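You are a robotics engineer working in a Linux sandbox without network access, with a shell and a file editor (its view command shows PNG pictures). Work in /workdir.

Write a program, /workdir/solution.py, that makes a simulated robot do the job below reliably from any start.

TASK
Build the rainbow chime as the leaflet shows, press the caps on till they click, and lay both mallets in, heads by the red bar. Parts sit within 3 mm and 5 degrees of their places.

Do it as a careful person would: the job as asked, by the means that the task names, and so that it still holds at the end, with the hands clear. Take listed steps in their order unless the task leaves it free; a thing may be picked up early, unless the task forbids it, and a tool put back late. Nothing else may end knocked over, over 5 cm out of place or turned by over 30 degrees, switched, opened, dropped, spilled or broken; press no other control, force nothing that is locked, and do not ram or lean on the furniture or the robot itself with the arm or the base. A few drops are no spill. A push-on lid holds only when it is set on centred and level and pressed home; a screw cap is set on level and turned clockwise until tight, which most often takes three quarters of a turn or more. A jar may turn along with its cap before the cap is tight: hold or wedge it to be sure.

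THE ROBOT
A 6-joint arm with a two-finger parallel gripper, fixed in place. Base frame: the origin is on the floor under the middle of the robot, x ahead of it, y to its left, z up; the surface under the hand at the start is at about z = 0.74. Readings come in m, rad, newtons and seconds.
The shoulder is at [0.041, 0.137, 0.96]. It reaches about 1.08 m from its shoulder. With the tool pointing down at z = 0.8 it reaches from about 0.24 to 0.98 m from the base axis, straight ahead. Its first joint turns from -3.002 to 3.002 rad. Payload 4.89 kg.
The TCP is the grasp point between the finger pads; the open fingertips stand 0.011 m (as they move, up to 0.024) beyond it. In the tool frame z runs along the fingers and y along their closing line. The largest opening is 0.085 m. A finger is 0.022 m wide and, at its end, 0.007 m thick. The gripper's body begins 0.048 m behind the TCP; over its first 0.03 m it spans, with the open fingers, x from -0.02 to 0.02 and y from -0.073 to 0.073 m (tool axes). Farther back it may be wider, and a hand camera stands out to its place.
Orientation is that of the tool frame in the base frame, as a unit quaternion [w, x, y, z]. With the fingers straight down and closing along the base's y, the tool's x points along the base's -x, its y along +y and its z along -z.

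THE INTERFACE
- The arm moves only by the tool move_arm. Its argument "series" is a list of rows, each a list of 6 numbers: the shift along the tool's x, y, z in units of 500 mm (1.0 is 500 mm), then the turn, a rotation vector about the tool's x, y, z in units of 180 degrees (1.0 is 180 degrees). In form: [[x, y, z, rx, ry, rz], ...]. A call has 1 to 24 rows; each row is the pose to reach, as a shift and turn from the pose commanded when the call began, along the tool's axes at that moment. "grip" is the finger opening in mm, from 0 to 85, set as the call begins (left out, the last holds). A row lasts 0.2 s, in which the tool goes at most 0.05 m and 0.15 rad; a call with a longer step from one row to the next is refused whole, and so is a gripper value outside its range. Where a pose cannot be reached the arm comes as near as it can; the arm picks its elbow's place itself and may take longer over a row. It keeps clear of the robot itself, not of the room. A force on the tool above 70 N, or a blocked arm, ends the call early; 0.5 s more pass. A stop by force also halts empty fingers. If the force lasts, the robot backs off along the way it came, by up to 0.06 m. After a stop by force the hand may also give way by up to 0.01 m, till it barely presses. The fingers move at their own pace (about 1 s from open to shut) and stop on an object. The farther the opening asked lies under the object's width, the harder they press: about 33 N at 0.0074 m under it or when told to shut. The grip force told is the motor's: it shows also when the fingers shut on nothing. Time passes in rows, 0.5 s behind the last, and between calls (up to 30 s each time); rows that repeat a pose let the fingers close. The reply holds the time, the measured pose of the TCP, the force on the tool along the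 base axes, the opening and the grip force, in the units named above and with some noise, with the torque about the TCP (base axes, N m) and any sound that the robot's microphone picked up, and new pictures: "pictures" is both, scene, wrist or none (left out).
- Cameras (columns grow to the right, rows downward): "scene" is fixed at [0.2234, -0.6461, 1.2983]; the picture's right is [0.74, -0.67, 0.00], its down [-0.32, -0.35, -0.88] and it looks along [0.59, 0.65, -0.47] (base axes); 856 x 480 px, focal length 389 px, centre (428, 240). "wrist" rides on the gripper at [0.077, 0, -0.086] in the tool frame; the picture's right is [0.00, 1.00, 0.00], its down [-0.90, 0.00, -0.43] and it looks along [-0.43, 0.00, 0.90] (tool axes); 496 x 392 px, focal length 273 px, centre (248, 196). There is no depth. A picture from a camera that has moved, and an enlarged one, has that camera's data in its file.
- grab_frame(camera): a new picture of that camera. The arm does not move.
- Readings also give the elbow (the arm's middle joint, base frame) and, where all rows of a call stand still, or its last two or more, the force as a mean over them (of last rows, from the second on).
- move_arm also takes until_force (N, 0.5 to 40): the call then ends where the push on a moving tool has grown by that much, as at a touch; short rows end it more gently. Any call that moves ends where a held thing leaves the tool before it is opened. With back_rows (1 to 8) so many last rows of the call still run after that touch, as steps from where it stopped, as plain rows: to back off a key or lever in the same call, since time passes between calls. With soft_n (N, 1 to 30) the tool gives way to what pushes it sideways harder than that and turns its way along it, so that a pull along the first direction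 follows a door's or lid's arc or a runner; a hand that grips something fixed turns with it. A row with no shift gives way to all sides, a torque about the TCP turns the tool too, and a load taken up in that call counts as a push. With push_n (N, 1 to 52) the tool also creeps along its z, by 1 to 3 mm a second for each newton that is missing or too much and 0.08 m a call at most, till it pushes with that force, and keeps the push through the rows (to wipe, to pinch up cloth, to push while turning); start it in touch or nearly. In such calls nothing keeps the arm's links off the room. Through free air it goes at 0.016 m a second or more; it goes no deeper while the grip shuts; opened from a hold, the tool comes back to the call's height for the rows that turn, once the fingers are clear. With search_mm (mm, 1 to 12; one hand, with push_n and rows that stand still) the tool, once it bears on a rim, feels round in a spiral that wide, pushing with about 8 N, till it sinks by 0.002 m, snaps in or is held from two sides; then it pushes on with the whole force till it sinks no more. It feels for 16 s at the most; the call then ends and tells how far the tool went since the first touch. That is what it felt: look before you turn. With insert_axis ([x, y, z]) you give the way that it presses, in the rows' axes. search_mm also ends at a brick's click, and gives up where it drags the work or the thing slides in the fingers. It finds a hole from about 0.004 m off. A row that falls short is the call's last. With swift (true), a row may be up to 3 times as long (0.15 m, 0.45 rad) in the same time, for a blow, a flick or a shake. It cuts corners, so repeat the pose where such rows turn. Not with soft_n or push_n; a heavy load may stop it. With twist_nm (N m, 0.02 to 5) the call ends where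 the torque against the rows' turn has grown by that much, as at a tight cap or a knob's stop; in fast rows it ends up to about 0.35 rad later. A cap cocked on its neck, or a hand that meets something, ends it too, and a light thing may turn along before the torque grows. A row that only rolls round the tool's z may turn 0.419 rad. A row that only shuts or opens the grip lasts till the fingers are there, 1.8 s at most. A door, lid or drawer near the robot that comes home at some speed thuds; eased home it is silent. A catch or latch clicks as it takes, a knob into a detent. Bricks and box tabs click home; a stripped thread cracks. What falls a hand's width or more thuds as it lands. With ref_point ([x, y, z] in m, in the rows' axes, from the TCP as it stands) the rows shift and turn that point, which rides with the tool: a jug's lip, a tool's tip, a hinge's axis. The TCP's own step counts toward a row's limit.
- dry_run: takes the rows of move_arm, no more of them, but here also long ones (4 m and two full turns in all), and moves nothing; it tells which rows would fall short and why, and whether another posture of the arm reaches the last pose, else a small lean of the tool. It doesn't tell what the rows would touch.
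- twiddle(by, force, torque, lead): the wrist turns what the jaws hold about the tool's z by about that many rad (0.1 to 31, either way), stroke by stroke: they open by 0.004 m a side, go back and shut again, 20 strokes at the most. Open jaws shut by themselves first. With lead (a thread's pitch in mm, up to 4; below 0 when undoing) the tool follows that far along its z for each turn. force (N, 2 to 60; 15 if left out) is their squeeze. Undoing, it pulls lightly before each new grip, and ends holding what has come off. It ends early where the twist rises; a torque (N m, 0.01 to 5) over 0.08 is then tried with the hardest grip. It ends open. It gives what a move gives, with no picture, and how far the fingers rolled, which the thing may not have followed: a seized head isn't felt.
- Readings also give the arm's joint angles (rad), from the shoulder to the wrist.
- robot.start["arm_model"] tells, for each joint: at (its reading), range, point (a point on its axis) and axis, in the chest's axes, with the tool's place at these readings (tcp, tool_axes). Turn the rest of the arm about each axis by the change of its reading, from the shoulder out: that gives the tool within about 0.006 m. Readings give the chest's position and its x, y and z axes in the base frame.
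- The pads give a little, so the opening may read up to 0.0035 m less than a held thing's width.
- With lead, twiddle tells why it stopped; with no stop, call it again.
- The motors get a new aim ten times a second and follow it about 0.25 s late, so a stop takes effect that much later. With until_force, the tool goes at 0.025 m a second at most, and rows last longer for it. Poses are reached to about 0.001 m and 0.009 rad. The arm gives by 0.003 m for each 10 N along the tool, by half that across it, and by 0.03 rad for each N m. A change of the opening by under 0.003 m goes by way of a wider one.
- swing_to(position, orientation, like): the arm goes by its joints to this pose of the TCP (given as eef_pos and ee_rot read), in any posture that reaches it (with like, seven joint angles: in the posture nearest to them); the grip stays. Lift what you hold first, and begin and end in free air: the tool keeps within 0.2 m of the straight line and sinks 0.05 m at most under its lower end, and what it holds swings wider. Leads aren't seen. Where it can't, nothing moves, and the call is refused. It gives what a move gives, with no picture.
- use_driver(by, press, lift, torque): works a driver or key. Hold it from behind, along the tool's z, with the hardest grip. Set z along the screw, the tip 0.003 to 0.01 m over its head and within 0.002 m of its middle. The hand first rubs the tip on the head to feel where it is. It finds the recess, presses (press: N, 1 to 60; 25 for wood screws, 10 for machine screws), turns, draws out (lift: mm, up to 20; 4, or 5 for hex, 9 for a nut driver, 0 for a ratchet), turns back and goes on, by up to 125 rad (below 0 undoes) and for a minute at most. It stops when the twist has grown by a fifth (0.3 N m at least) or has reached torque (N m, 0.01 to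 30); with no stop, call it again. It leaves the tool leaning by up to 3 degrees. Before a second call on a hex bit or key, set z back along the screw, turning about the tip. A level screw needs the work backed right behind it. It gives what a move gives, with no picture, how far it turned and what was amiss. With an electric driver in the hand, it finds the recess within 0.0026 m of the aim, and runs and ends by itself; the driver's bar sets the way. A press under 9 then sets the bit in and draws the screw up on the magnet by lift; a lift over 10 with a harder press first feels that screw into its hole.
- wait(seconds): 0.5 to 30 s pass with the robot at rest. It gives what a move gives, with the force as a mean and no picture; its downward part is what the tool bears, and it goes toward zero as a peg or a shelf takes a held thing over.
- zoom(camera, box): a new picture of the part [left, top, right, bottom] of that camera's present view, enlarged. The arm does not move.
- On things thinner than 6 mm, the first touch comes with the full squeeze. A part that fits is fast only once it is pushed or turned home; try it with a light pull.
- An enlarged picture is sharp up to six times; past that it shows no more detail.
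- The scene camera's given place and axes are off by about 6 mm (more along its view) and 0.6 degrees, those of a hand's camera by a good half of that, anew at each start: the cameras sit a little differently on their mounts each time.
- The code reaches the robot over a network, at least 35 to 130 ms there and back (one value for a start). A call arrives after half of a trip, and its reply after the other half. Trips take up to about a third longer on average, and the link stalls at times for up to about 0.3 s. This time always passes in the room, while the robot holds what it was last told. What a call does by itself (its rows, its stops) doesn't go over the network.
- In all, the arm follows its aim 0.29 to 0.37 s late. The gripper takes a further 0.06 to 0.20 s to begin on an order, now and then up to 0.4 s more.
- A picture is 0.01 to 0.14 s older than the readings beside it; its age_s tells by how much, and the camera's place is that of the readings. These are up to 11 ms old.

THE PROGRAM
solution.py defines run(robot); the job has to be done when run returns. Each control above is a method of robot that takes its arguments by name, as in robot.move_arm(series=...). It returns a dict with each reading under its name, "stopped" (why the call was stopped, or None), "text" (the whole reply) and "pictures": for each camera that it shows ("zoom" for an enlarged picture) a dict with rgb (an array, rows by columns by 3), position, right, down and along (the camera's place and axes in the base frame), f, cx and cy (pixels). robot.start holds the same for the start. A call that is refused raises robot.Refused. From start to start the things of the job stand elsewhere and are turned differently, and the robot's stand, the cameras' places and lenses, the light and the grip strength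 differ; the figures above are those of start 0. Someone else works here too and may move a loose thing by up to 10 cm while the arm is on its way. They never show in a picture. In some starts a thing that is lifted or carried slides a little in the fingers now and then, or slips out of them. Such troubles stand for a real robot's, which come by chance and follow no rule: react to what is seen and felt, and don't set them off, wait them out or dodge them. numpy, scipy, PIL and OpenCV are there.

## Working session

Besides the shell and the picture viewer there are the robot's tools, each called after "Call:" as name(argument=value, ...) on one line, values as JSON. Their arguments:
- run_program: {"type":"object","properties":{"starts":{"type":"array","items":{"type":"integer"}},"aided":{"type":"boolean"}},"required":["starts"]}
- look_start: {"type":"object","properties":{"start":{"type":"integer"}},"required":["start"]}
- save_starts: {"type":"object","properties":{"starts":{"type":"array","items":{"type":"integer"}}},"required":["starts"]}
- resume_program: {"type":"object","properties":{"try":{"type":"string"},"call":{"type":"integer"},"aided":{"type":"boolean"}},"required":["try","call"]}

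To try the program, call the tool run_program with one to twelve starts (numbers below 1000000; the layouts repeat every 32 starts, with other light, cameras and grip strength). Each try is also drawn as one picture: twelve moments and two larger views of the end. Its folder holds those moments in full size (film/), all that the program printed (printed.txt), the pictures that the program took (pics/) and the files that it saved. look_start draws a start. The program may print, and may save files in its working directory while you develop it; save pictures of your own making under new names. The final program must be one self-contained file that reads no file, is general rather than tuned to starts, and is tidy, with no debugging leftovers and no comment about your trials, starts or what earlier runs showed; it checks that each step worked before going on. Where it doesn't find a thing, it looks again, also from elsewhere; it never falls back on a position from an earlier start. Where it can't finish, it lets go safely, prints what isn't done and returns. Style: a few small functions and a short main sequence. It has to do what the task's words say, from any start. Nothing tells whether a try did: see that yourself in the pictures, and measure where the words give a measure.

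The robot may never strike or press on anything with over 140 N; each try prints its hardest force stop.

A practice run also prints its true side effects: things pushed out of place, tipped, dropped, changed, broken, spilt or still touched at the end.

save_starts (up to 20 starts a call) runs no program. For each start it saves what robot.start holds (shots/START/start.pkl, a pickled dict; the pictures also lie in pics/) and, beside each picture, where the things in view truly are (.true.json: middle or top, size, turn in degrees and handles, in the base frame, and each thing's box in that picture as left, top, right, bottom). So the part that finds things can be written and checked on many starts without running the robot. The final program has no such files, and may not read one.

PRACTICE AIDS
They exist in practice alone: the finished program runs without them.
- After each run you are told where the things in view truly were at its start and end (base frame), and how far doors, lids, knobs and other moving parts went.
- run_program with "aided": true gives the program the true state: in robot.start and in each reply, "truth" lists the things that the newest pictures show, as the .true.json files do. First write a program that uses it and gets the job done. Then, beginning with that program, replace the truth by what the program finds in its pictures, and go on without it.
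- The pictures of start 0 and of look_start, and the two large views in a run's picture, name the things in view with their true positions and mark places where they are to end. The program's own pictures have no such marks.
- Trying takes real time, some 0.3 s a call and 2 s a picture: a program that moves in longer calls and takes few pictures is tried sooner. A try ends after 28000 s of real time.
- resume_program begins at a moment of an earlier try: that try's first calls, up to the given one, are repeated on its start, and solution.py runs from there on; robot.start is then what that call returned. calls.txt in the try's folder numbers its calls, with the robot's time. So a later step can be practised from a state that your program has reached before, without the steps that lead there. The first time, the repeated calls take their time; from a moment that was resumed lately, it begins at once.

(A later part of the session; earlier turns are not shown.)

```bash
cd /workdir; ls runs | tail -12; python dev/odd.py 024 160 | tail -80
```

```text
023_start38
023_start41
023_start46
023_start71
024_start66
024_start67
024_start69
024_start70
024_start71
024_start72
024_start73
024_start75
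orange 225.2 c167 p60 STOP stopped in row 10: the held thing left the tool; the commanded pose is now the measured one
orange 225.2 c167 p60 TROUBLE orange bar 0.0 [710.3 278.8 844.3 -1.8 -4.5 25.5]
orange 228.7 c173 p64 inspect orange bar [632.7 352.5 758.4 7.3 -11.5 50.9] 0.47
mallet 963.8 c732 p245 end cpu 46 low inspects 0
== 024_start73
cork   111.2 c80 p31 STOP stopped in row 6: the held thing left the tool; the commanded pose is now the measured one
cork   114.6 c82 p31 TROUBLE cork strip 27.0 [ 762.6 -312.2 839.4 -0.9 0.2 0.1]
green  322.0 c232 p83 hold [ 3.79 -0.31 -0.11] [-0.17 0.14 3.23] [0.83, 0.8] 0.83 24.8
cap    530.3 c383 p138 STOP stopped in row 9: the held thing left the tool; the commanded pose is now the measured one
cap    530.3 c383 p138 TROUBLE cap 0.1 [ 853.3 -106.9 841.4 -0. 0.5 -9.9]
teal   591.3 c439 p173 plan teal bar False [ 827.1 -102.4 801.5 0. 0. -0.8] [0. 1. 0.] 0.0 0.1
teal   615.2 c454 p174 TROUBLE teal bar 36.1 [ 826.8 -102.1 852. 0.3 0.1 -0.6]
teal   618.3 c460 p178 plan teal bar False [ 827.3 -102.2 801.3 0.2 0. -0.6] [0. 1. 0.] 0.4 0.5
teal   638.2 c474 p179 TROUBLE teal bar 24.7 [ 826.7 -102.7 813.5 0.8 0.2 -0.5]
teal   638.2 c474 p179 park [630.5 164.2 766.6 0. 6. 0. ] part [628.3 164.2 748.9 -0. 5.6 -0. ] 6
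blue   679.7 c505 p192 plan blue bar False [ 827.3 -144.5 801. 0.4 0. -0.9] [0. 1. 0.] 0.0 0.1
blue   696.5 c517 p193 TROUBLE blue bar 24.8 [ 827. -144.5 823.2 0.8 0.1 -1.1]
blue   696.5 c517 p193 park [ 596.9 -252.9 764.8 0. 6. -60. ] part [ 596.3 -251.8 748.3 0. 5.4 -60. ] 5
cap    763.1 c570 p220 plan cap False [ 799.1 -437.3 764.7 -0.1 0. -44.4] [0.71 0.71 0. ] 0.0 0.0
cap    778.6 c581 p221 TROUBLE cap 14.8 [ 798.8 -437.2 785. -0. 0.1 -45.2]
cap    778.6 c581 p221 park [ 628.4 -443.9 765. -0. -0. -60. ] part [ 628.3 -443.8 746.9 -0.2 -0.2 -15. ] 0
cap    1062.8 c796 p292 pregrasp [ 0.31 -1.96 0.06] 0.08 [-0.05 0. 0.05 -0.04 -0.04 3.62] 0.5
cap    1062.8 c796 p292 TROUBLE cap 26.0 [ 972.2 -447.3 792.7 0.2 -39.9 -30.4]
cap    1067.9 c803 p296 plan cap True
cap    1067.9 c803 p296 plan cap False
cap    1067.9 c803 p296 TROUBLE cap 85.1 [ 939.2 -522.2 884.4 22. -39.8 -26.6]
cap    1090.6 c817 p305 plan cap False [ 947.2 -383.2 768.8 13.4 5.8 -121.5] [-0.26 -0.97 -0. ] 3.0 40.5
cap    1111.2 c825 p306 TROUBLE cap 14.9 [ 947.6 -383.6 789.1 13.4 5.7 -121.3]
cap    1111.2 c825 p306 park [605.2 371.6 763.8 0. 55. 60. ] part [ 596.4 356.3 749.6 12.6 39.1 -100.5] 41
cap    1176.5 c870 p320 plan cap True
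cap    1176.5 c870 p320 plan cap False
cap    1176.5 c870 p320 TROUBLE cap 84.9 [ 992.2 -485.2 854.3 -17.8 -39.9 -2. ]
cap    1186.4 c876 p324 plan cap True
cap    1186.4 c876 p324 plan cap False
cap    1186.4 c876 p324 TROUBLE cap 85.1 [ 971.7 -463. 871.2 -22.2 -40. -1.5]
cap    1204.5 c889 p333 plan cap True
cap    1204.5 c889 p333 plan cap False
cap    1204.5 c889 p333 TROUBLE cap 85.0 [ 990.6 -486.1 855.7 -18.2 -40. -1.6]
cap    1214.6 c895 p337 plan cap True
cap    1214.6 c895 p337 plan cap False
cap    1214.6 c895 p337 TROUBLE cap 85.2 [ 969. -464.2 870.1 -22.1 -40.1 -1.6]
cap    1232.2 c908 p346 plan cap True
cap    1232.2 c908 p346 plan cap False
cap    1232.2 c908 p346 TROUBLE cap 84.7 [ 988.6 -484.9 852.2 -18.1 -40. -1.5]
cap    1242.3 c914 p350 plan cap True
cap    1242.3 c914 p350 plan cap False
cap    1242.3 c914 p350 TROUBLE cap 85.2 [ 969.6 -465.4 871.4 -22.1 -40.1 -1.6]
cap    1252.7 c920 p354 plan cap True
cap    1252.7 c920 p354 plan cap False
cap    1252.7 c920 p354 TROUBLE cap 84.6 [ 915.9 -511.8 900.4 21.8 -40. -26.6]
cap    1271.9 c933 p363 plan cap True
cap    1271.9 c933 p363 plan cap False
cap    1271.9 c933 p363 TROUBLE cap 84.7 [ 988.4 -483.1 855.4 -18. -39.8 -1.7]
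cap    1289.9 c946 p372 plan cap True
cap    1289.9 c946 p372 plan cap False
cap    1289.9 c946 p372 TROUBLE cap 85.0 [ 988.6 -483.9 855. -18. -40. -1.7]
cap    1300.2 c952 p376 plan cap True
cap    1300.2 c952 p376 plan cap False
cap    1300.2 c952 p376 TROUBLE cap 85.2 [ 968.6 -463. 869.9 -22.1 -39.8 -1.7]
cap    1319.5 c965 p385 plan cap True
cap    1319.5 c965 p385 plan cap False
cap    1319.5 c965 p385 TROUBLE cap 84.9 [ 994.6 -486. 855.6 -18.1 -40. -1.5]
cap    1330.4 c971 p389 plan cap True
cap    1330.4 c971 p389 plan cap False
cap    1330.4 c971 p389 TROUBLE cap 85.1 [ 972. -464.2 870.5 -22.2 -40.2 -1.7]
cap    1348.7 c984 p398 plan cap True
cap    1348.7 c984 p398 plan cap False
cap    1348.7 c984 p398 TROUBLE cap 84.9 [ 992.7 -483.7 853.9 -17.8 -40.1 -1.6]
cap    1359.5 c990 p402 plan cap True
cap    1359.5 c990 p402 plan cap False
cap    1359.5 c990 p402 TROUBLE cap 85.3 [ 969.7 -463.5 870.3 -22. -40.2 -1.5]
cap    1368.0 c991 p402 end cpu 214 low inspects 16
== 024_start75
teal   345.6 c242 p84 TROUBLE teal bar 0.1 [654.5 446.4 840.3 -2.1 0.2 81.4]
teal   368.7 c262 p92 hold [ 2.34 0.96 -0.12] [-1.19 0.01 4.36] [0.74, 0.73] 0.74 24.6
blue   404.6 c285 p97 TROUBLE blue bar 36.2 [897.7 405.4 827.9 -4. -6. 81.5]
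blue   429.8 c305 p104 base check [-0.13 1.24 0.01 -0. -0. 0.07] 0.67
purple 462.7 c326 p110 STOP stopped in row 5: the held thing left the tool; the commanded pose is now the measured one
purple 465.8 c328 p110 TROUBLE purple bar 36.1 [801.6 425.7 829.3 -2. -0.1 81.2]
mallet 1012.0 c738 p259 end cpu 53 low inspects 0
```

```bash
cd /workdir; cat src/g_job.py
```

```text
# ---------------------------------------------------------------- planning how to handle a part

def clutter(bench, shape, frame, view):
    """Points over whatever lies round the part and is neither the chime nor bare table.

    Round a part on a rest, what is white is taken for that rest, which is no higher than the part.
    """
    height = lowest(frame, shape.solids) - bench.table
    grid = floor_grid(np.r_[frame[:2, 3], bench.table + np.clip(height + shape.size[2] / 2, 8, 24)], 140, 4).reshape(-1, 3)
    pixels, own = view.project(grid), cv2.dilate(view.cover(shape.at(frame)), np.ones((9, 9), np.uint8))
    filled = (likeness(view, GREY) < .4) & (own == 0) & (view.hidden(bench.screens(0)) == 0)
    is_rest = bench.is_on_rest(shape, frame) & (sample(likeness(view, SHADED_WHITE), pixels) > .3)
    grid[:, 2] = bench.table + np.where(is_rest, height + 3, max(18, shape.stand + shape.size[2]))
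    return grid[sample(np.uint8(filled), pixels) > 0]


def walls(points, shape, frame):
    """Those of the points that stand higher than the part's underside."""
    return points[points[:, 2] > lowest(frame, shape.solids) + 4.5]


def seat(bench, grasp, place, obstacles, margin):
    """The handiest turn in which the hand can set the part at its place: (cost, turn), or None."""
    options = []
    for turn in grasp.shape.turns:
        tool = bench.base @ place.frame @ turn @ inv(grasp.hold)
        if reachable(raised(tool, grasp.shape.entry + 8)):
            options.append((awkwardness(tool) + (grasp.shape is STRIP) * 20 * abs(turn[2, 1]), tool, turn))
    for cost, tool, turn in sorted(options, key=lambda option: option[0]):
        if bench.is_free(tool, grasp.hand(7), obstacles, margin):
            return cost, turn


def plan(bench, shape, frame, around, place, chance):
    """The best grasp that works where the part lies and at its place or, without a place, on the table; or None."""
    obstacles, beside = bench.obstacles(), walls(around, shape, frame)
    best, least = None, 3 * chance + (50 if place else 150)
    for grasp in grasps(shape, frame, chance):
        if grasp.cost > least:
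            break
        tool, hand = frame @ inv(grasp.hold), grasp.hand(PLAY)
        cost = grasp.cost + awkwardness(tool) + (0 if place else stance(grasp)[0])
        if cost < least and reachable(raised(tool, 20)) and bench.is_free(tool, hand, obstacles, .5):
            cramped = np.clip(8 - min(clearances(tool, hand, around)), 0, 12) ** 2 / 15
            cost += cramped if min(clearances(tool, hand, beside)) > 1.5 else np.inf
            if place and cost < least:
                cost += (seat(bench, grasp, place, obstacles, 1) or [np.inf])[0]
            if cost < least:
                best, least = grasp, cost
    note("plan", shape.name, bool(place), *([show(frame @ inv(best.hold) @ DOWN), best.jaw, round(best.cost, 1), round(least, 1)] if best else []))  #D
    return best


def parking(bench, grasp):
    """The tool pose that sets the held part down on the roomiest bare spot beside the base."""
    grid = floor_grid(bench.centre, 480, 8)
    bare = from_above(bench.views, [likeness(view, GREY) for view in bench.views], grid, bench.screens(0)) > .5
    filled = np.vstack([grid[~bare] + Z * 5, grid[~bare] + Z * 25, bench.obstacles()])
    room = np.minimum(8 * cv2.distanceTransform(np.uint8(bare), cv2.DIST_L2, 3), 70)
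    merit = room - abs(norm(grid[..., :2], axis=-1) - 650) / 6 - norm(grid - bench.centre, axis=-1) / 12
    merit[(abs(grid - bench.centre) > (200, 420, 1)).any(-1)] = -np.inf
    spots = grid[::4, ::4].reshape(-1, 3)[np.argsort(-merit[::4, ::4].ravel())[:12]]
    upright, solids = stance(grasp)[1], grasp.hand(2 * PLAY) + grasp.load
    return max((pose(point) @ spin(Z, yaw) @ upright for point in spots for yaw in range(0, 360, 20)),
               key=lambda tool: min(25, *clearances(tool, solids, filled)) - awkwardness(tool) + 99 * reachable(tool))


def way_out(bench, shape, frame, around):
    """The level shift that gives most room to grip the part, short of other things and of the table's edge."""
    beside = walls(np.vstack([bench.obstacles(), around]), shape, frame) * (1, 1, 0) + Z * frame[2, 3]
    shifts = np.vstack([circle(0, 0, 0, length, 48) for length in (20, 35, 60, 100)])
    grips = [0]
    if shape in (STRIP, MALLET) and bench.is_on_rest(shape, frame):    # pushed sideways, it would take the rest along
        shifts, grips = np.outer((40, -40, 70, -70, 100, -100), frame[:3, 0] * (1, 1, 0)), either_way(shape.size[0] / 4)

    def merit(shift):
        gaps = [min(clearances(pose(shift * share) @ frame, shape.solids, beside)) for share in np.linspace(0, 1, 9)]
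        room = max(norm(beside - apply(frame, X * grip) - shift, axis=1).min(initial=50) for grip in grips)
        return room + 10 * min(min(gaps) - min(gaps[0], 5), 0) - norm(shift) / 15

    return max(shifts, key=lambda shift: merit(shift) - 999 * (shift[0] < min(bench.centre[0] - 190 - frame[0, 3], -5)))


# ---------------------------------------------------------------- handling a part

def take(bench, grasp, frame, views):
    """Grip the part and lift it. False if it was not there, is not held or is caught on something."""
    arm, shape, tool = bench.arm, grasp.shape, frame @ inv(grasp.hold)
    if not (bench.travel(tool @ BACK, grasp.width + PLAY) and arm.creep(tool @ BACK, 10, 25)):
        return False
    near, screens = arm.picture(apply(frame, shape.corners)), bench.screens_of(shape, frame)
    again, support = fit(shape, near, frame, (2, 2, .3, .5, .5, 2), 12, screens)
    both, agreed = fit_all(shape, views + [near], again, (2, 2, 3, .3, .3, 2), 3, screens)
    note("pregrasp", gap(frame, again)[:3], round(support, 2), gap(frame, both) / np.repeat([1, DEG], 3), round(agreed, 2))  #D
    tool = (both if agreed > .8 * support and norm(gap(again, both)[:3]) < 4 else again) @ inv(grasp.hold)
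    tool = raised(tool, max(bench.table + .7 - lowest(tool, grasp.hand(PLAY)), 0))
    if support < .33 or min(clearances(tool, grasp.hand(PLAY), bench.obstacles())) < -1.5:
        return False
    arm.move(tool @ BACK)
    arm.settle(tool @ BACK, 0)
    if arm.creep(tool, 10, 20):
        arm.settle(tool, 0)
    elif gap(arm.tool, tool)[2] < 3.5:
        arm.move(arm.tool @ pose(-Z), stride=2)
    else:
        note("blocked on the way down", gap(tool, arm.tool)[:3])  #D
        bench.bumps += [apply(arm.tool, pad.mean(0) + 15 * Z) for pad in fingers(arm.opening)[::5]]
        arm.move(tool @ BACK)
        return False
    arm.grip(0)
    bench.grasp, grasp.hold = grasp, pose(gap(arm.tool, tool)[:3] * (1, 0, 1)) @ grasp.hold
    note("gripped", round(arm.opening, 1), arm.squeeze, gap(tool, arm.tool)[:3], arm.force)  #D
    tool = arm.aim
    if arm.holding and -3.5 < arm.opening - grasp.width < 1.6:
        if arm.creep(raised(tool, max(20, shape.entry + 5)), 8, 25) and arm.force[2] > -4:
            return True
        if arm.holding:
            arm.move(tool, stride=5)
    let_go(arm, grasp.width + PLAY, arm.aim @ BACK)
    return False


def measure(arm, grasp):
    """Update the part's pose in the fingers from a picture. False if it is not seen there."""
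    shape, axes = grasp.shape, arm.tool[:3, :3]
    if not arm.holding:
        return False
    view = arm.picture(apply(arm.tool @ grasp.hold, shape.corners))
    closing = grasp.hold[:3, :3] @ grasp.jaw
    square = nudged(grasp.hold, np.r_[0, 0, 0, np.cross(closing, Y * np.sign(closing[1]))])
    fits = [fit(shape, view, arm.tool @ hold, (1.5, .6, 1, 1.5, 1.5, .5), 5, axes=axes)
            for hold in [square] + [grasp.hold] * int(abs(closing[1]) < .999)]
    frame, support = best_of(fits)
    if support < .65:
        view = arm.picture(apply(arm.tool @ grasp.hold, shape.corners * 1.5))
        slid = fit(shape, view, frame, (6, .6, 4, 2, 10, .5), 60, axes=axes, enough=.65)
        note("wide hold", round(support, 2), round(slid[1], 2))  #D
        frame, support = slid if slid[1] > support + .06 else (frame, support)
    note("hold", gap(pose(), inv(arm.tool) @ frame @ inv(grasp.hold))[3:] / DEG, (inv(arm.tool) @ frame - grasp.hold)[:3, 3], [round(f[1], 2) for f in fits], round(support, 2), round(arm.opening, 1))  #D
    if support > .3:
        grasp.hold = inv(arm.tool) @ frame
    return support > .3


def insert(arm, shape, tool):
    """Lower the held part from over its seat. True if it went all the way down and, if it is a cap, clicked."""
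    def short():
        return arm.tool[2, 3] - tool[2, 3]

    arm.move(raised(tool, shape.entry + 2), stride=1.5)
    arm.settle(raised(tool, shape.entry + 2), shape.size[0] / 2)
    note("entry", gap(raised(tool, shape.entry + 2), arm.tool) / np.repeat([1, DEG], 3))  #D
    arm.heard = ""
    arm.creep(raised(tool, -4), 6, 5)
    note("sunk", arm.tool[:3, 3] - tool[:3, 3], arm.force, arm.heard)  #D
    if short() > 4.5:
        arm.feel()
        note("felt", arm.tool[:3, 3] - tool[:3, 3], arm.force, arm.heard)  #D
    if shape is not CAP:
        return arm.holding and short() < (4 if shape is MALLET else 2.5)
    for force in (14, 24):
        if short() < 4.5 and "snap" not in arm.heard:
            arm.creep(raised(tool, -force * .7), force, 4)
            note("pressed", arm.tool[:3, 3] - tool[:3, 3], arm.force, arm.heard)  #D
    return "snap" in arm.heard


def put(bench, grasp, place):
    """Carry the held part to its place, seat it and let go. False if that failed."""
    arm, entry, checked = bench.arm, grasp.shape.entry, False

    def tool(height=0):
        return raised(bench.base @ place.frame @ found[1] @ inv(grasp.hold), height)

    for _ in range(4):
        found = seat(bench, grasp, place, bench.obstacles(), -1)
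        if not (found and arm.holding and bench.travel(tool(entry + 12))):
            return False
        frame, support = fit_base(bench, arm.picture(), (1, 1, .1, .02, .02, .2), 12)
        note("base check", gap(bench.base, frame) / np.repeat([1, DEG], 3), round(support, 2))  #D
        if support > .4 and norm((frame - bench.base) @ place.frame[:, 3]) < 1.5:
            bench.base = frame
        elif support < .4 or not checked:
            follow_base(bench)
            checked = True
            continue
        if not (arm.creep(tool(entry + 9), 8, 25) and measure(arm, grasp)):
            return False
        if bench.is_free(tool(), grasp.hand(7), bench.obstacles(), -1.5):
            if insert(arm, grasp.shape, tool()):
                let_go(arm, grasp.width + 7, raised(arm.aim, 35))
                return True
            arm.move(raised(arm.aim, entry + 8), stride=5)
            follow_base(bench)
            checked = True
    return False


def let_go(arm, opening, away):
    arm.grip(min(opening, 85))
    arm.move(away, stride=12)


def park(bench, grasp):
    """Set the held part down on the table, as upright as the hand can, to take it anew."""
    arm, tool = bench.arm, parking(bench, grasp)
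    note("park", show(tool @ DOWN), "part", show(tool @ grasp.hold), round(tilt(tool @ grasp.hold)))  #D
    bench.travel(tool)
    if arm.holding and arm.creep(raised(tool, 8), 6, 25):
        arm.creep(raised(tool, -2), 3, 8)
    note("parked", arm.tool[:3, 3] - tool[:3, 3], arm.force)  #D
    let_go(arm, arm.opening + 2 * PLAY, arm.aim @ BACK)


def drag(bench, shape, frame, shift):
    """Press the shut fingers on a part that lies too hemmed in to be gripped, and slide it along."""
    arm, obstacles = bench.arm, bench.obstacles()
    top = np.r_[frame[:2, 3], apply(frame, shape.corners)[:, 2].max() + 1]
    tools = [pose(top) @ spin(Z, yaw) @ DOWN @ spin(Y, lean) @ pose((11 * np.sign(lean), 0, -fingertip(0)))
             for yaw in range(0, 360, 15) for lean in either_way(15, 30)]
    for tool in sorted(tools, key=awkwardness):
        if all(bench.is_free(end, fingers(0) + BODY, obstacles, 0) for end in (tool, pose(shift) @ tool)):
            note("drag", shape.name, show(tool @ DOWN), shift)  #D
            if bench.travel(tool, 0) and arm.creep(raised(tool, 10), 6, 25):
                arm.creep(raised(tool, -12), 3, 6)
                arm.follow(in_steps([arm.aim, arm.aim, pose(shift) @ arm.aim], 3), push_n=5)
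                note("dragged", arm.tool[:3, 3] - tool[:3, 3], arm.force)  #D
            return arm.move(raised(arm.aim, 30), stride=12)


# ---------------------------------------------------------------- the job

def dig_out(bench, lost):
    """Yields where a cap lies once it is got out from under the bars, if one has fallen there."""
    point = fallen_cap(bench, lost)
    if point is None:
        return
    for bar_place, cap_place in zip(*STEPS[1:3]):
        if cap_place not in bench.done and abs(bar_place.frame[0, 3] - point[0]) < 45:
            bench.done.remove(bar_place)
            fetch(bench, bar_place.shape, [apply(bench.base, bar_place.frame[:3, 3])])
            bench.survey()
    aside = fetch(bench, CAP, [apply(bench.base, point)])
    build(bench, STEPS[1])
    yield aside


def fetch(bench, shape, first, place=None):
    """Fetch a part, looking first at the given points, and build it in or, without a place, lay it aside.

    One that lies badly is put right first. Gives the point where a part was laid aside.
    """
    arm, bench.bumps = bench.arm, []
    for attempt in range(14):
        fallen = dig_out(bench, first[0]) if attempt and place and shape is CAP else ()
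        found = find(bench, shape, itertools.chain(first, fallen, leads(bench, shape)))
        if not found:
            raise Unfinished(f"no loose {shape.name} was found")
        frame, wide, nears = found
        around = np.vstack([clutter(bench, shape, frame, wide), *bench.bumps])
        direct = place and tilt(frame) < 35 and plan(bench, shape, frame, around, place, attempt)
        grasp = direct or plan(bench, shape, frame, around, None, attempt)
        if not grasp:
            drag(bench, shape, frame, way_out(bench, shape, frame, around))
            bench.bumps = []
        elif take(bench, grasp, frame, nears) and direct and measure(arm, grasp) and put(bench, grasp, place):
            return bench.done.append(place)
        note("TROUBLE", shape.name, arm.opening, show(arm.tool @ DOWN))  #D
        if was_held := arm.holding:
            park(bench, grasp)
        first = [np.r_[(arm.tool @ inv(BACK))[:2, 3], bench.table + 10], bench.centre]
        if was_held and not place:
            return first[0]
    raise Unfinished(f"the {shape.name} would not go in")


def build(bench, step):
    """Fill the places of one step of the leaflet, then check them all and redo those that are amiss."""
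    if bench.done:
        bench.survey()
    for redo in (False, True, True):
        for place in step:
            if place not in bench.done:
                fetch(bench, place.shape, [apply(bench.base, place.frame[:3, 3])] * redo, place)
        follow_base(bench)
        amiss = [place for place in step if not is_seated(bench, place)]
        bench.done = [place for place in bench.done if place not in amiss]
        if not amiss:
            return
    raise Unfinished(f"the {amiss[0].shape.name} does not stay in its place")


def run(robot):
    bench = Bench(Arm(robot))
    try:
        get_bearings(bench)
        for step in STEPS:
            build(bench, step)
    except (Unfinished, robot.Refused) as reason:
        if bench.arm.holding:
            park(bench, bench.grasp)
        left = [place.shape.name for step in STEPS for place in step if place not in bench.done]
        print(f"Stopped: {reason}. Not built in: {', '.join(left)}.")
    bench.travel(bench.arm.aim)
```

```bash
cd /workdir; cat src/a_geometry.py src/b_kit.py src/d_arm.py src/e_plan.py
```

```text
"""Builds the rainbow chime by the wrist camera and the force sensor. Lengths are in mm."""
import itertools
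from collections import defaultdict
from dataclasses import dataclass, field
from functools import cached_property, partial

import cv2
import numpy as np
from numpy.linalg import inv, norm
from scipy.ndimage import gaussian_filter1d
from scipy.spatial.transform import Rotation
from scipy.stats import gmean

DEG = np.pi / 180
X, Y, Z = np.eye(3)
RANDOM = np.random.default_rng(0)


# ---------------------------------------------------------------- poses (4 x 4 matrices)

def pose(xyz=(0, 0, 0), turn=(0, 0, 0)):
    out = np.eye(4)
    out[:3, :3] = cv2.Rodrigues(np.array(turn, float))[0]
    out[:3, 3] = xyz
    return out


def spin(axis, degrees):
    return pose(turn=axis * degrees * DEG)


def apply(frame, points):
    return points @ frame[:3, :3].T + frame[:3, 3]


def raised(frame, height):
    return pose(Z * height) @ frame


def gap(a, b):
    """Shift and rotation vector that lead from a to b, in a's axes."""
    step = inv(a) @ b
    return np.r_[step[:3, 3], Rotation.from_matrix(step[:3, :3]).as_rotvec()]


def nudged(frame, step, axes=np.eye(3)):
    """The frame shifted and turned about its own origin by a 6-vector given in these axes."""
    out = pose(turn=axes @ step[3:]) @ frame
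    out[:3, 3] = frame[:3, 3] + axes @ step[:3]
    return out


def tilt(frame):
    return np.arccos(np.clip(frame[2, 2], -1, 1)) / DEG


def lowest(frame, solids):
    return apply(frame, np.vstack(solids))[:, 2].min()


def unit(vectors):
    return vectors / (norm(vectors, axis=-1, keepdims=True) + 1e-9)


# ---------------------------------------------------------------- the kit and the hand

def box(xs, ys, zs):
    return np.array(list(itertools.product(xs, ys, zs)), float)


def circle(x, y, z, radius, count=32):
    angle = np.linspace(0, 2 * np.pi, count, endpoint=False)
    return np.c_[x + radius * np.cos(angle), y + radius * np.sin(angle), np.full(count, z)]


def lathe(*rings):
    """A round solid about z, from (z, radius) pairs."""
    return np.vstack([circle(0, 0, z, radius) for z, radius in rings])


def pin_offset(note):
    return 33.6 - 1.8333 * note


def rolls(*angles):
    return [spin(X, angle) for angle in angles]


def both_ways(turns):
    return [spin(Z, angle) @ turn for angle in (0, 180) for turn in turns]


@dataclass(eq=False)
class Shape:
    """A kind of thing, about its middle: x runs along it and z is up."""
    name: str
    solids: list                                 # convex pieces, each a set of corners
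    colours: list                                # (hue, saturation, value), each the four corners of a ramp
    marks: list = field(default_factory=list)    # outlines on its upper and lower faces
    rests: list = field(default_factory=list)    # turns in which it may come to lie, upright first
    turns: list = field(default_factory=list)    # turns in which it fills its place just as well
    jaws: list = field(default_factory=list)     # lines along which the fingers may close on it
    twins: list = field(default_factory=list)    # shifts after which it looks much the same
    stand: float = 0                             # its usual height over the table
    grip: float = 0                              # where along x it is held
    dip: float = 0                               # how far under its middle the fingertips reach at most
    entry: float = 0                             # how far it sinks from the first touch to its seat
    sure: float = .4                             # the least support at which it counts as recognised

    @cached_property
    def corners(self):
        return np.vstack(self.solids)

    @cached_property
    def size(self):
        return np.ptp(self.corners, axis=0)

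    def at(self, frame):
        return [apply(frame, solid) for solid in self.solids]


@dataclass(eq=False)
class Place:
    """Where a thing belongs, in the base's frame."""
    shape: Shape
    frame: np.ndarray


def bar(note, colour, hue, spread, palest=.2):
    half = 60.5 - 3.333 * note
    paint = ((hue - spread - 6, hue - spread, hue + spread, hue + spread + 6), (palest, palest + .25, 2, 3), (.2, .4, 8, 9))
    return Shape(colour + " bar", [box((-half, half), (-12.45, 12.45), (-3.85, 3.85))], [paint],
                 [circle(side * pin_offset(note), 0, 4, 2.9) for side in (-1, 1)],
                 rolls(0, 90, -90), both_ways(rolls(0)), [Y, Z], stand=10, dip=5.5, entry=17)


def rectangle(xs, ys, z):
    return box(xs, ys, [z])[[0, 1, 3, 2]]


NOTES = range(-3, 4)
ANY_HUE = (-99, -98, 400, 401)
PALE_WOOD = ((20, 26, 40, 46), (.15, .3, .55, .7), (.4, .8, 8, 9))
DARK_WOOD = ((2, 10, 26, 31), (.2, .35, 2, 3), (.05, .15, 1.1, 1.4))
COLOURED = (ANY_HUE, (.25, .4, 2, 3), (.1, .2, 8, 9))
WHITE = (ANY_HUE, (-2, -1, .25, .4), (.7, 1.9, 8, 9))
SHADED_WHITE = (ANY_HUE, (-2, -1, .3, .42), (.2, .35, 8, 9))
BLACK = (ANY_HUE, (-2, -1, .25, .4), (-2, -1, .5, .7))
GREY = (ANY_HUE, (-2, -1, .17, .27), (-2, -1, 1.25, 1.5))
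TEETH = [((-11.1, 11.1), (-8.5, 8.5)), ((23, 31.8), (25.5, 31.8)), ((-31.8, -23), (-31.8, -25.5))]

BARS = [bar(note, *paint) for note, paint in zip(NOTES, [
    ("red", 0, 9), ("orange", 27, 8, .58), ("yellow", 52, 8), ("green", 120, 25),
    ("teal", 181, 14), ("blue", 223, 14), ("purple", 282, 20)])]
STRIP = Shape("cork strip", [box((-139.9, 139.9), (-8, 8), (-4, 4))], [PALE_WOOD],
              [circle(42 * note, 0, 4, 2.5) for note in NOTES],
              rolls(0, 90, -90), both_ways(rolls(0, -4, 4)), [Y, Z], [pose(42 * X), pose(-42 * X)],
              stand=10, dip=3.5, entry=25)
CAP = Shape("cap", [lathe((-7.45, 6.85), (-6.8, 7.5), (4.45, 7.5), (7.45, 5))], [WHITE],
            [circle(0, 0, 7.45, 5), circle(0, 0, -7.45, 3.4), circle(0, 0, -6.45, 2.4)],
            rolls(0, 180) + [spin(Z, angle) @ spin(Y, tip) for angle in range(0, 360, 45) for tip in (45, 90, 130)],
            [spin(Z, angle) for angle in range(0, 360, 15)],
            [*circle(0, 0, 0, 1, 24)[:12], *circle(0, 0, 0, 1, 24)[1:12, [2, 0, 1]]], dip=6.2, entry=7.5, sure=.54)
CRADLE = Shape("cradle", [box((-31.8, 31.8), (-6.8, 6.8), (-13.75, 5.1))]
               + [np.vstack([box(foot, (-6.8, 6.8), [5.1]), box(top, (-6.8, 6.8), [13.75])]) for foot, top in TEETH],
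               [DARK_WOOD], [rectangle(top, (-6.8, 6.8), 13.75) for _, top in TEETH]
               + [rectangle((-31.8, 31.8), (-6.8, 6.8), -13.75)],
               rolls(0, 90, -90, 180), both_ways(rolls(0)), [Y, X, Z], dip=5.5, entry=8, sure=.32)
MALLET = Shape("mallet", [apply(spin(Y, 90), lathe((-84, 5), (107.2, 5))),
                          apply(pose((-95, 0, 0)), lathe(*circle(0, 0, 0, 12.3, 24)[:13, :2]))],
               [PALE_WOOD, BLACK], [], rolls(0), rolls(*range(-30, 31, 10)), [Y],
               stand=12, grip=-20, dip=10, entry=10)
BASE = Shape("base", [np.vstack([circle(u, v, z, 8.6, 24) for u, v, z in box((-146.1, 146.1), (-146.1, 66.1), [0])])],
             [COLOURED], [circle(42 * note, 0, 0, 8) for note in NOTES]
             + [rectangle((u - 7.45, u + 7.45), (-146.4, -81.6), 0) for u in (-65, 65)], stand=18)
RAIL = Shape("rail", [box((-145, 145), (-9, 9), (-7, 7))], [])
LEAFLET_FOOT = Shape("leaflet", [box((-210, 210), (-15, 15), (0, 1))], [(ANY_HUE, (-2, -1, .3, .45), (1.1, 1.35, 8, 9))])
LEAFLET = Shape("leaflet", [box((-220, 220), (0, 300), (0, 1))], [])
PIN = Shape("pin", [box((-2, 2), (-2, 2), (-17, 0))], [])

# Places in the base's frame: the origin is its green dot, x runs from red to purple and y to the tall pins.
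ROWS = [pose((0, side * 33.6, 0), Z * side * -2.5 * DEG) for side in (1, -1)]
FIXTURES = [Place(BASE, pose())] + [Place(RAIL, raised(row, 7)) for row in ROWS] + [
    Place(PIN, pose((42 * note, side * pin_offset(note), 35 + 4 * side))) for note in NOTES for side in (1, -1)]
STEPS = [[Place(STRIP, raised(row, 18)) for row in ROWS],
         [Place(shape, pose((42 * note, 0, 26), Z * 90 * DEG)) for note, shape in zip(NOTES, BARS)],
         [Place(CAP, pose((42 * note, pin_offset(note), 39))) for note in NOTES],
         [Place(CRADLE, pose((u, -114.1, 5.75), Z * 90 * DEG)) for u in (-65, 65)],
         [Place(MALLET, pose((-7.5, v, 16.2))) for v in (-97, -131)]]

# The rest of the hand, in the tool frame: body, camera, its bracket and the wrist.
BODY = [box((-38, 38), (-45, 45), (-150, -70)), box((58, 100), (-18, 18), (-118, -76)),
        box((0, 80), (-15, 15), (-118, -90)), box((-50, 50), (-50, 50), (-290, -150))]


def fingertip(opening):
    """How far the fingertips stand beyond the TCP."""
    return np.sqrt(57.15 ** 2 - (opening / 2 - 4.9) ** 2) - 33.4


def fingers(opening):
    """The fingers as boxes in the tool frame, from the pads back to the hand's body."""
    y, z = opening / 2, fingertip(opening)
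    one = [box((-11, 11), (y, y + 7), (z - 38, z)), box((-7.5, 7.5), (y + 7, y + 15), (z - 38, z - 12)),
           box((-13, 13), (y + 1, y + 19), (-70, z - 40)), box((-8, 8), (y + 10, min(y + 44, 73)), (-70, z - 39)),
           box((-20, 20), (8, 73), (-80, -48))]
    return one + [solid * (1, -1, 1) for solid in one]


# ---------------------------------------------------------------- the arm

SHOULDER = np.array([60, 0, 960])
TABLE = 740
DOWN = spin(Y, 180)


def posture(tool):
    """For a tool pose: how far the arm is stretched, the height of its wrist, its heading and its last joint."""
    wrist = tool[:3, 3] - 242 * tool[:3, 2] - SHOULDER
    heading = np.arctan2(wrist[1], wrist[0]) - np.arcsin(min(134 / norm(wrist[:2]), 1))
    across = np.array([-np.sin(heading), np.cos(heading), 0])
    link = unit(np.cross(tool[:3, 2], across))
    knuckle = wrist - 100 * link - 134 * across
    return norm(knuckle), knuckle[2] + SHOULDER[2], heading, np.arctan2(tool[:3, 1] @ link, -tool[:3, 0] @ link)


def reachable(tool):
    stretch, height, _, roll = posture(tool)
    return 330 < stretch < 809 and height > TABLE + 125 and abs(roll) < 165 * DEG


def drawn_in(tool):
    """The pose, drawn toward the robot as far as the arm's length demands."""
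    while posture(tool)[0] > 811:
        tool = pose(2 * unit((SHOULDER - tool[:3, 3]) * (1, 1, 0))) @ tool
    return tool


def between(a, b, shares):
    """Poses on the way from a to b, rolling the way that the last joint can go."""
    def parts(tool):
        axis = np.cross(-Z, tool[:3, 2])
        lean = unit(axis) * np.arctan2(norm(axis), -tool[2, 2])
        level = pose(turn=-lean) @ tool @ DOWN
        ahead = posture(tool)[2] - posture(tool)[3]
        return np.r_[tool[:3, 3], lean, ahead + (np.arctan2(level[1, 0], level[0, 0]) - ahead + np.pi) % (2 * np.pi) - np.pi]
    mixed = parts(a) + np.outer(shares, parts(b) - parts(a))
    return [pose(row[:3], row[3:6]) @ pose(turn=Z * row[6]) @ DOWN for row in mixed]


def in_steps(poses, stride):
    """The way through the poses, cut into rows of at most stride mm and 0.13 rad."""
    rows = []
    for a, b in zip(poses, poses[1:]):
        rough = between(a, b, np.linspace(0, 1, 5))
        turn = 4 * max(norm(gap(p, q)[3:]) for p, q in zip(rough, rough[1:]))
        count = int(max(norm(gap(a, b)[:3]) / stride, turn / .13) + .999)
        rows += between(a, b, np.arange(1, count + 1) / max(count, 1))
    return rows or poses[-1:]


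class Arm:
    """Drives the robot by poses in the base frame. aim is the commanded pose, tool the measured one."""

    def __init__(self, robot):
        self.robot, self.heard = robot, ""
        self.read(robot.start)
        self.aim = self.tool
        picture = robot.start["pictures"]["wrist"]
        turn = pose(turn=camera_turn(picture))
        self.mount = pose(turn[:3, :3].T @ (np.array(picture["position"]) * 1000 - self.tool[:3, 3]))
        self.eye_turn = inv(self.tool) @ pose(self.tool[:3, 3]) @ turn
        self.focal, self.frame = picture["f"], np.array(picture["rgb"].shape[1::-1])

    def read(self, reply):
        self.tool = pose(np.array(reply["eef_pos"]) * 1000, Rotation.from_quat(np.roll(reply["ee_rot"], -1)).as_rotvec())
        self.opening, self.squeeze = reply["width"] * 1000, reply["grip_force"]
        self.force = np.array(reply["ft_force"])
        self.heard += str(reply.get("heard", ""))

    @property
    def holding(self):
        return self.squeeze > 5 and self.opening > 2.5

    def follow(self, rows, **options):
        """Run through the poses. Returns False if the robot stopped or lost its load on the way."""
        loaded = self.holding
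        for first in range(0, len(rows), 24):
            chunk = rows[first:first + 24]
            series = [(gap(self.aim, row) / np.repeat([500, np.pi], 3)).tolist() for row in chunk]
            reply = self.robot.move_arm(series=series, **options)
            self.read(reply)
            if reply["stopped"] or norm(gap(self.tool, chunk[-1])[:3]) > 15:
                self.aim = min(in_steps([self.aim] + chunk, .25), key=lambda row: norm(row[:3, 3] - self.tool[:3, 3]))
                if "the measured one" in str(reply["stopped"]) or norm(gap(self.aim, self.tool)[:3]) > 5:
                    self.aim = self.tool
                return False
            self.aim = chunk[-1]
            if loaded and not self.holding:
                return False
        return True

    def move(self, *poses, stride=42, **options):
        rows = [drawn_in(row) for row in in_steps([self.aim, *poses], stride)]
        return self.follow(rows + rows[-1:], **options)

    def creep(self, tool, force, speed):
        """Go straight to the pose at this speed (mm/s), unless the push grows by force (N) first."""
        return self.follow(in_steps([self.aim, tool], speed / 5), until_force=force)

    def settle(self, tool, arm_length=30):
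        """Correct the pose until points up to arm_length from the TCP are where they should be."""
        for _ in range(4):
            miss = gap(self.tool, tool)
            if norm(miss[:3]) + norm(miss[3:]) * arm_length < .9:
                break
            self.aim = nudged(self.aim, gap(self.aim, self.tool) / 2, self.aim[:3, :3])
            self.move(tool, stride=1)

    def feel(self):
        """Feel round for the seat of a part that bears on its rim."""
        reply = self.robot.move_arm(series=[[0] * 6] * 2, push_n=8, search_mm=3, insert_axis=(-self.aim[2, :3]).tolist())
        self.read(reply)
        note("search", reply["text"][-300:].replace("\n", " "))  #D
        sunk = pose(self.tool[:3, 3] - self.aim[:3, 3] - self.force * .3) @ self.aim
        self.aim = self.tool if reply["stopped"] else sunk

    def grip(self, opening):
        self.follow([self.aim], grip=float(opening))

    def picture(self, corners=None):
        """A new wrist view, enlarged on these points if they are given and small in the picture."""
        if corners is not None:
            local = apply(inv(self.tool @ self.eye_turn @ self.mount), corners)
            pixels = local[:, :2] / local[:, 2:] * self.focal + self.frame / 2
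            size = self.frame * max(1 / 5, ((np.ptp(pixels, axis=0) + 36) / self.frame).max())
            if size[0] < .7 * self.frame[0]:
                corner = np.clip((pixels.min(0) + pixels.max(0) - size) / 2, 0, self.frame - size)
                reply = self.robot.zoom(camera="wrist", box=[int(edge) for edge in (*corner, *(corner + size))])
                return View(reply["pictures"]["zoom"], self.tool, self.opening, self.mount)
        return View(self.robot.grab_frame(camera="wrist")["pictures"]["wrist"], self.tool, self.opening, self.mount)


# ---------------------------------------------------------------- choosing grasps

def either_way(*sizes):
    return [0] + [sign * size for size in sizes for sign in (1, -1)]


LEANS = either_way(6, 12, 18, 24, 30, 35, 40, 45, 55)
ROLLS = either_way(4, 8, 12, 16, 20, 25)
STANCES = [DOWN @ spin(X, roll) @ spin(Y, lean) for lean in LEANS for roll in either_way(20, 35)]
PLAY = 11               # how much wider than a part the fingers open to take it
BACK = pose(-Z * 35)    # from the grip back to where the hand looks at the part


def cloud(shape, frame, pitch=5):
    """Points spread over the shape's upper faces."""
    def steps(values):
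        return np.linspace(values.min(), values.max(), int(np.ptp(values) / pitch) + 2)
    return apply(frame, np.vstack([box(steps(s[:, 0]), steps(s[:, 1]), [s[:, 2].max()]) for s in shape.solids]))


def clearances(tool, solids, points):
    """How far the box round each of these solids of the tool frame keeps from the points."""
    local = apply(inv(tool), points[norm(points - tool[:3, 3], axis=1) < 330]).T.copy()
    for solid in solids:
        yield np.maximum(solid.min(0)[:, None] - local, local - solid.max(0)[:, None]).max(0).min(initial=99)


@dataclass
class Grasp:
    shape: Shape
    hold: np.ndarray    # the part's pose in the tool frame
    jaw: np.ndarray     # the closing line in the part's frame
    width: float
    cost: float

    @property
    def load(self):
        return self.shape.at(self.hold)

    def hand(self, play):
        return fingers(self.width)[::5] + fingers(self.width + play) + BODY


def grasps(shape, frame, chance):
    """All the ways to hold the part as it lies, the plainest first; chance shuffles the order somewhat."""
    ways = []
    for jaw in np.vstack([shape.jaws, -np.array(shape.jaws)]):
        closing, level = frame[:3, :3] @ jaw, np.eye(4)
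        if abs(closing[2]) > .55:
            continue
        along = unit(np.cross(Z, closing))
        level[:3, :3] = np.c_[along, closing, np.cross(along, closing)]
        width = np.ptp((shape.solids[0] if shape is MALLET else shape.corners) @ jaw)
        clumsy = 6 * (width > 40) + abs(jaw[2]) * (2 + 25 * norm(jaw[:2])) + chance * RANDOM.random()
        for lean, roll, less, shift in itertools.product(LEANS, [0] if shape is CAP else ROLLS, (0, 1, 2.5, 4, 6), either_way(.5, 1)):
            cost = (lean / 18) ** 2 + (roll / (15 if shape is MALLET else 7)) ** 2 + less ** 2 / 8 + 7 * abs(shift)
            ways.append((cost + clumsy + chance * RANDOM.random(), jaw, level, width, lean, roll, less, shift))
    for cost, jaw, level, width, lean, roll, less, shift in sorted(ways, key=lambda way: way[0]):
        slope, is_long = np.sin(lean * DEG), shape.size[0] * (1 - abs(jaw[0])) > 40
        across = np.clip(np.clip(-16 * slope, -8, 8) + 8 * shift * (not is_long), -8, 8)
        depth = shape.dip - less - 11 * abs(slope) - across * slope
        if depth - abs(np.sin(roll * DEG)) * width / 2 > -1:
            middle = apply(frame, X * (shape.grip + is_long * shift * shape.size[0] / 4))
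            pinch = np.array([across + depth * slope, 0, fingertip(width) - depth * np.cos(lean * DEG)])
            tool = pose(middle) @ level @ spin(X, roll) @ spin(Y, lean) @ pose(-pinch)
            yield Grasp(shape, inv(tool) @ frame, jaw, width, cost)


def awkwardness(tool):
    stretch, _, _, roll = posture(tool)
    return (roll / 2) ** 2 + 8 * (1 + tool[2, 2]) + max(stretch - 795, 0) / 10


def stance(grasp):
    """The tool pose that best sets the held part down upright, or at least on its side, at the origin: (cost, pose)."""
    ups = np.array([tool[2, :3] for tool in STANCES]).T
    part, hand = [(np.vstack(solids) @ ups).min(0) for solids in (grasp.load, grasp.hand(2 * PLAY))]
    floor = np.minimum(part, hand - 1)
    balance = np.arctan2(*grasp.shape.size[1:]) / DEG
    tilts = np.arccos(np.clip(grasp.hold[:3, 2] @ ups, -1, 1)) / DEG
    costs = np.interp(tilts, (balance - 30, balance - 14, balance, 110, 135), (0, 6, 40, 42, 80))
    costs += (part - floor) ** 2 / 2 + 16 * (1 + ups[2]) + 10 * ups[1] ** 2
    tool = STANCES[costs.argmin()]
    return costs.min(), pose(np.r_[-(tool @ grasp.hold)[:2, 3], -floor[costs.argmin()]]) @ tool
```

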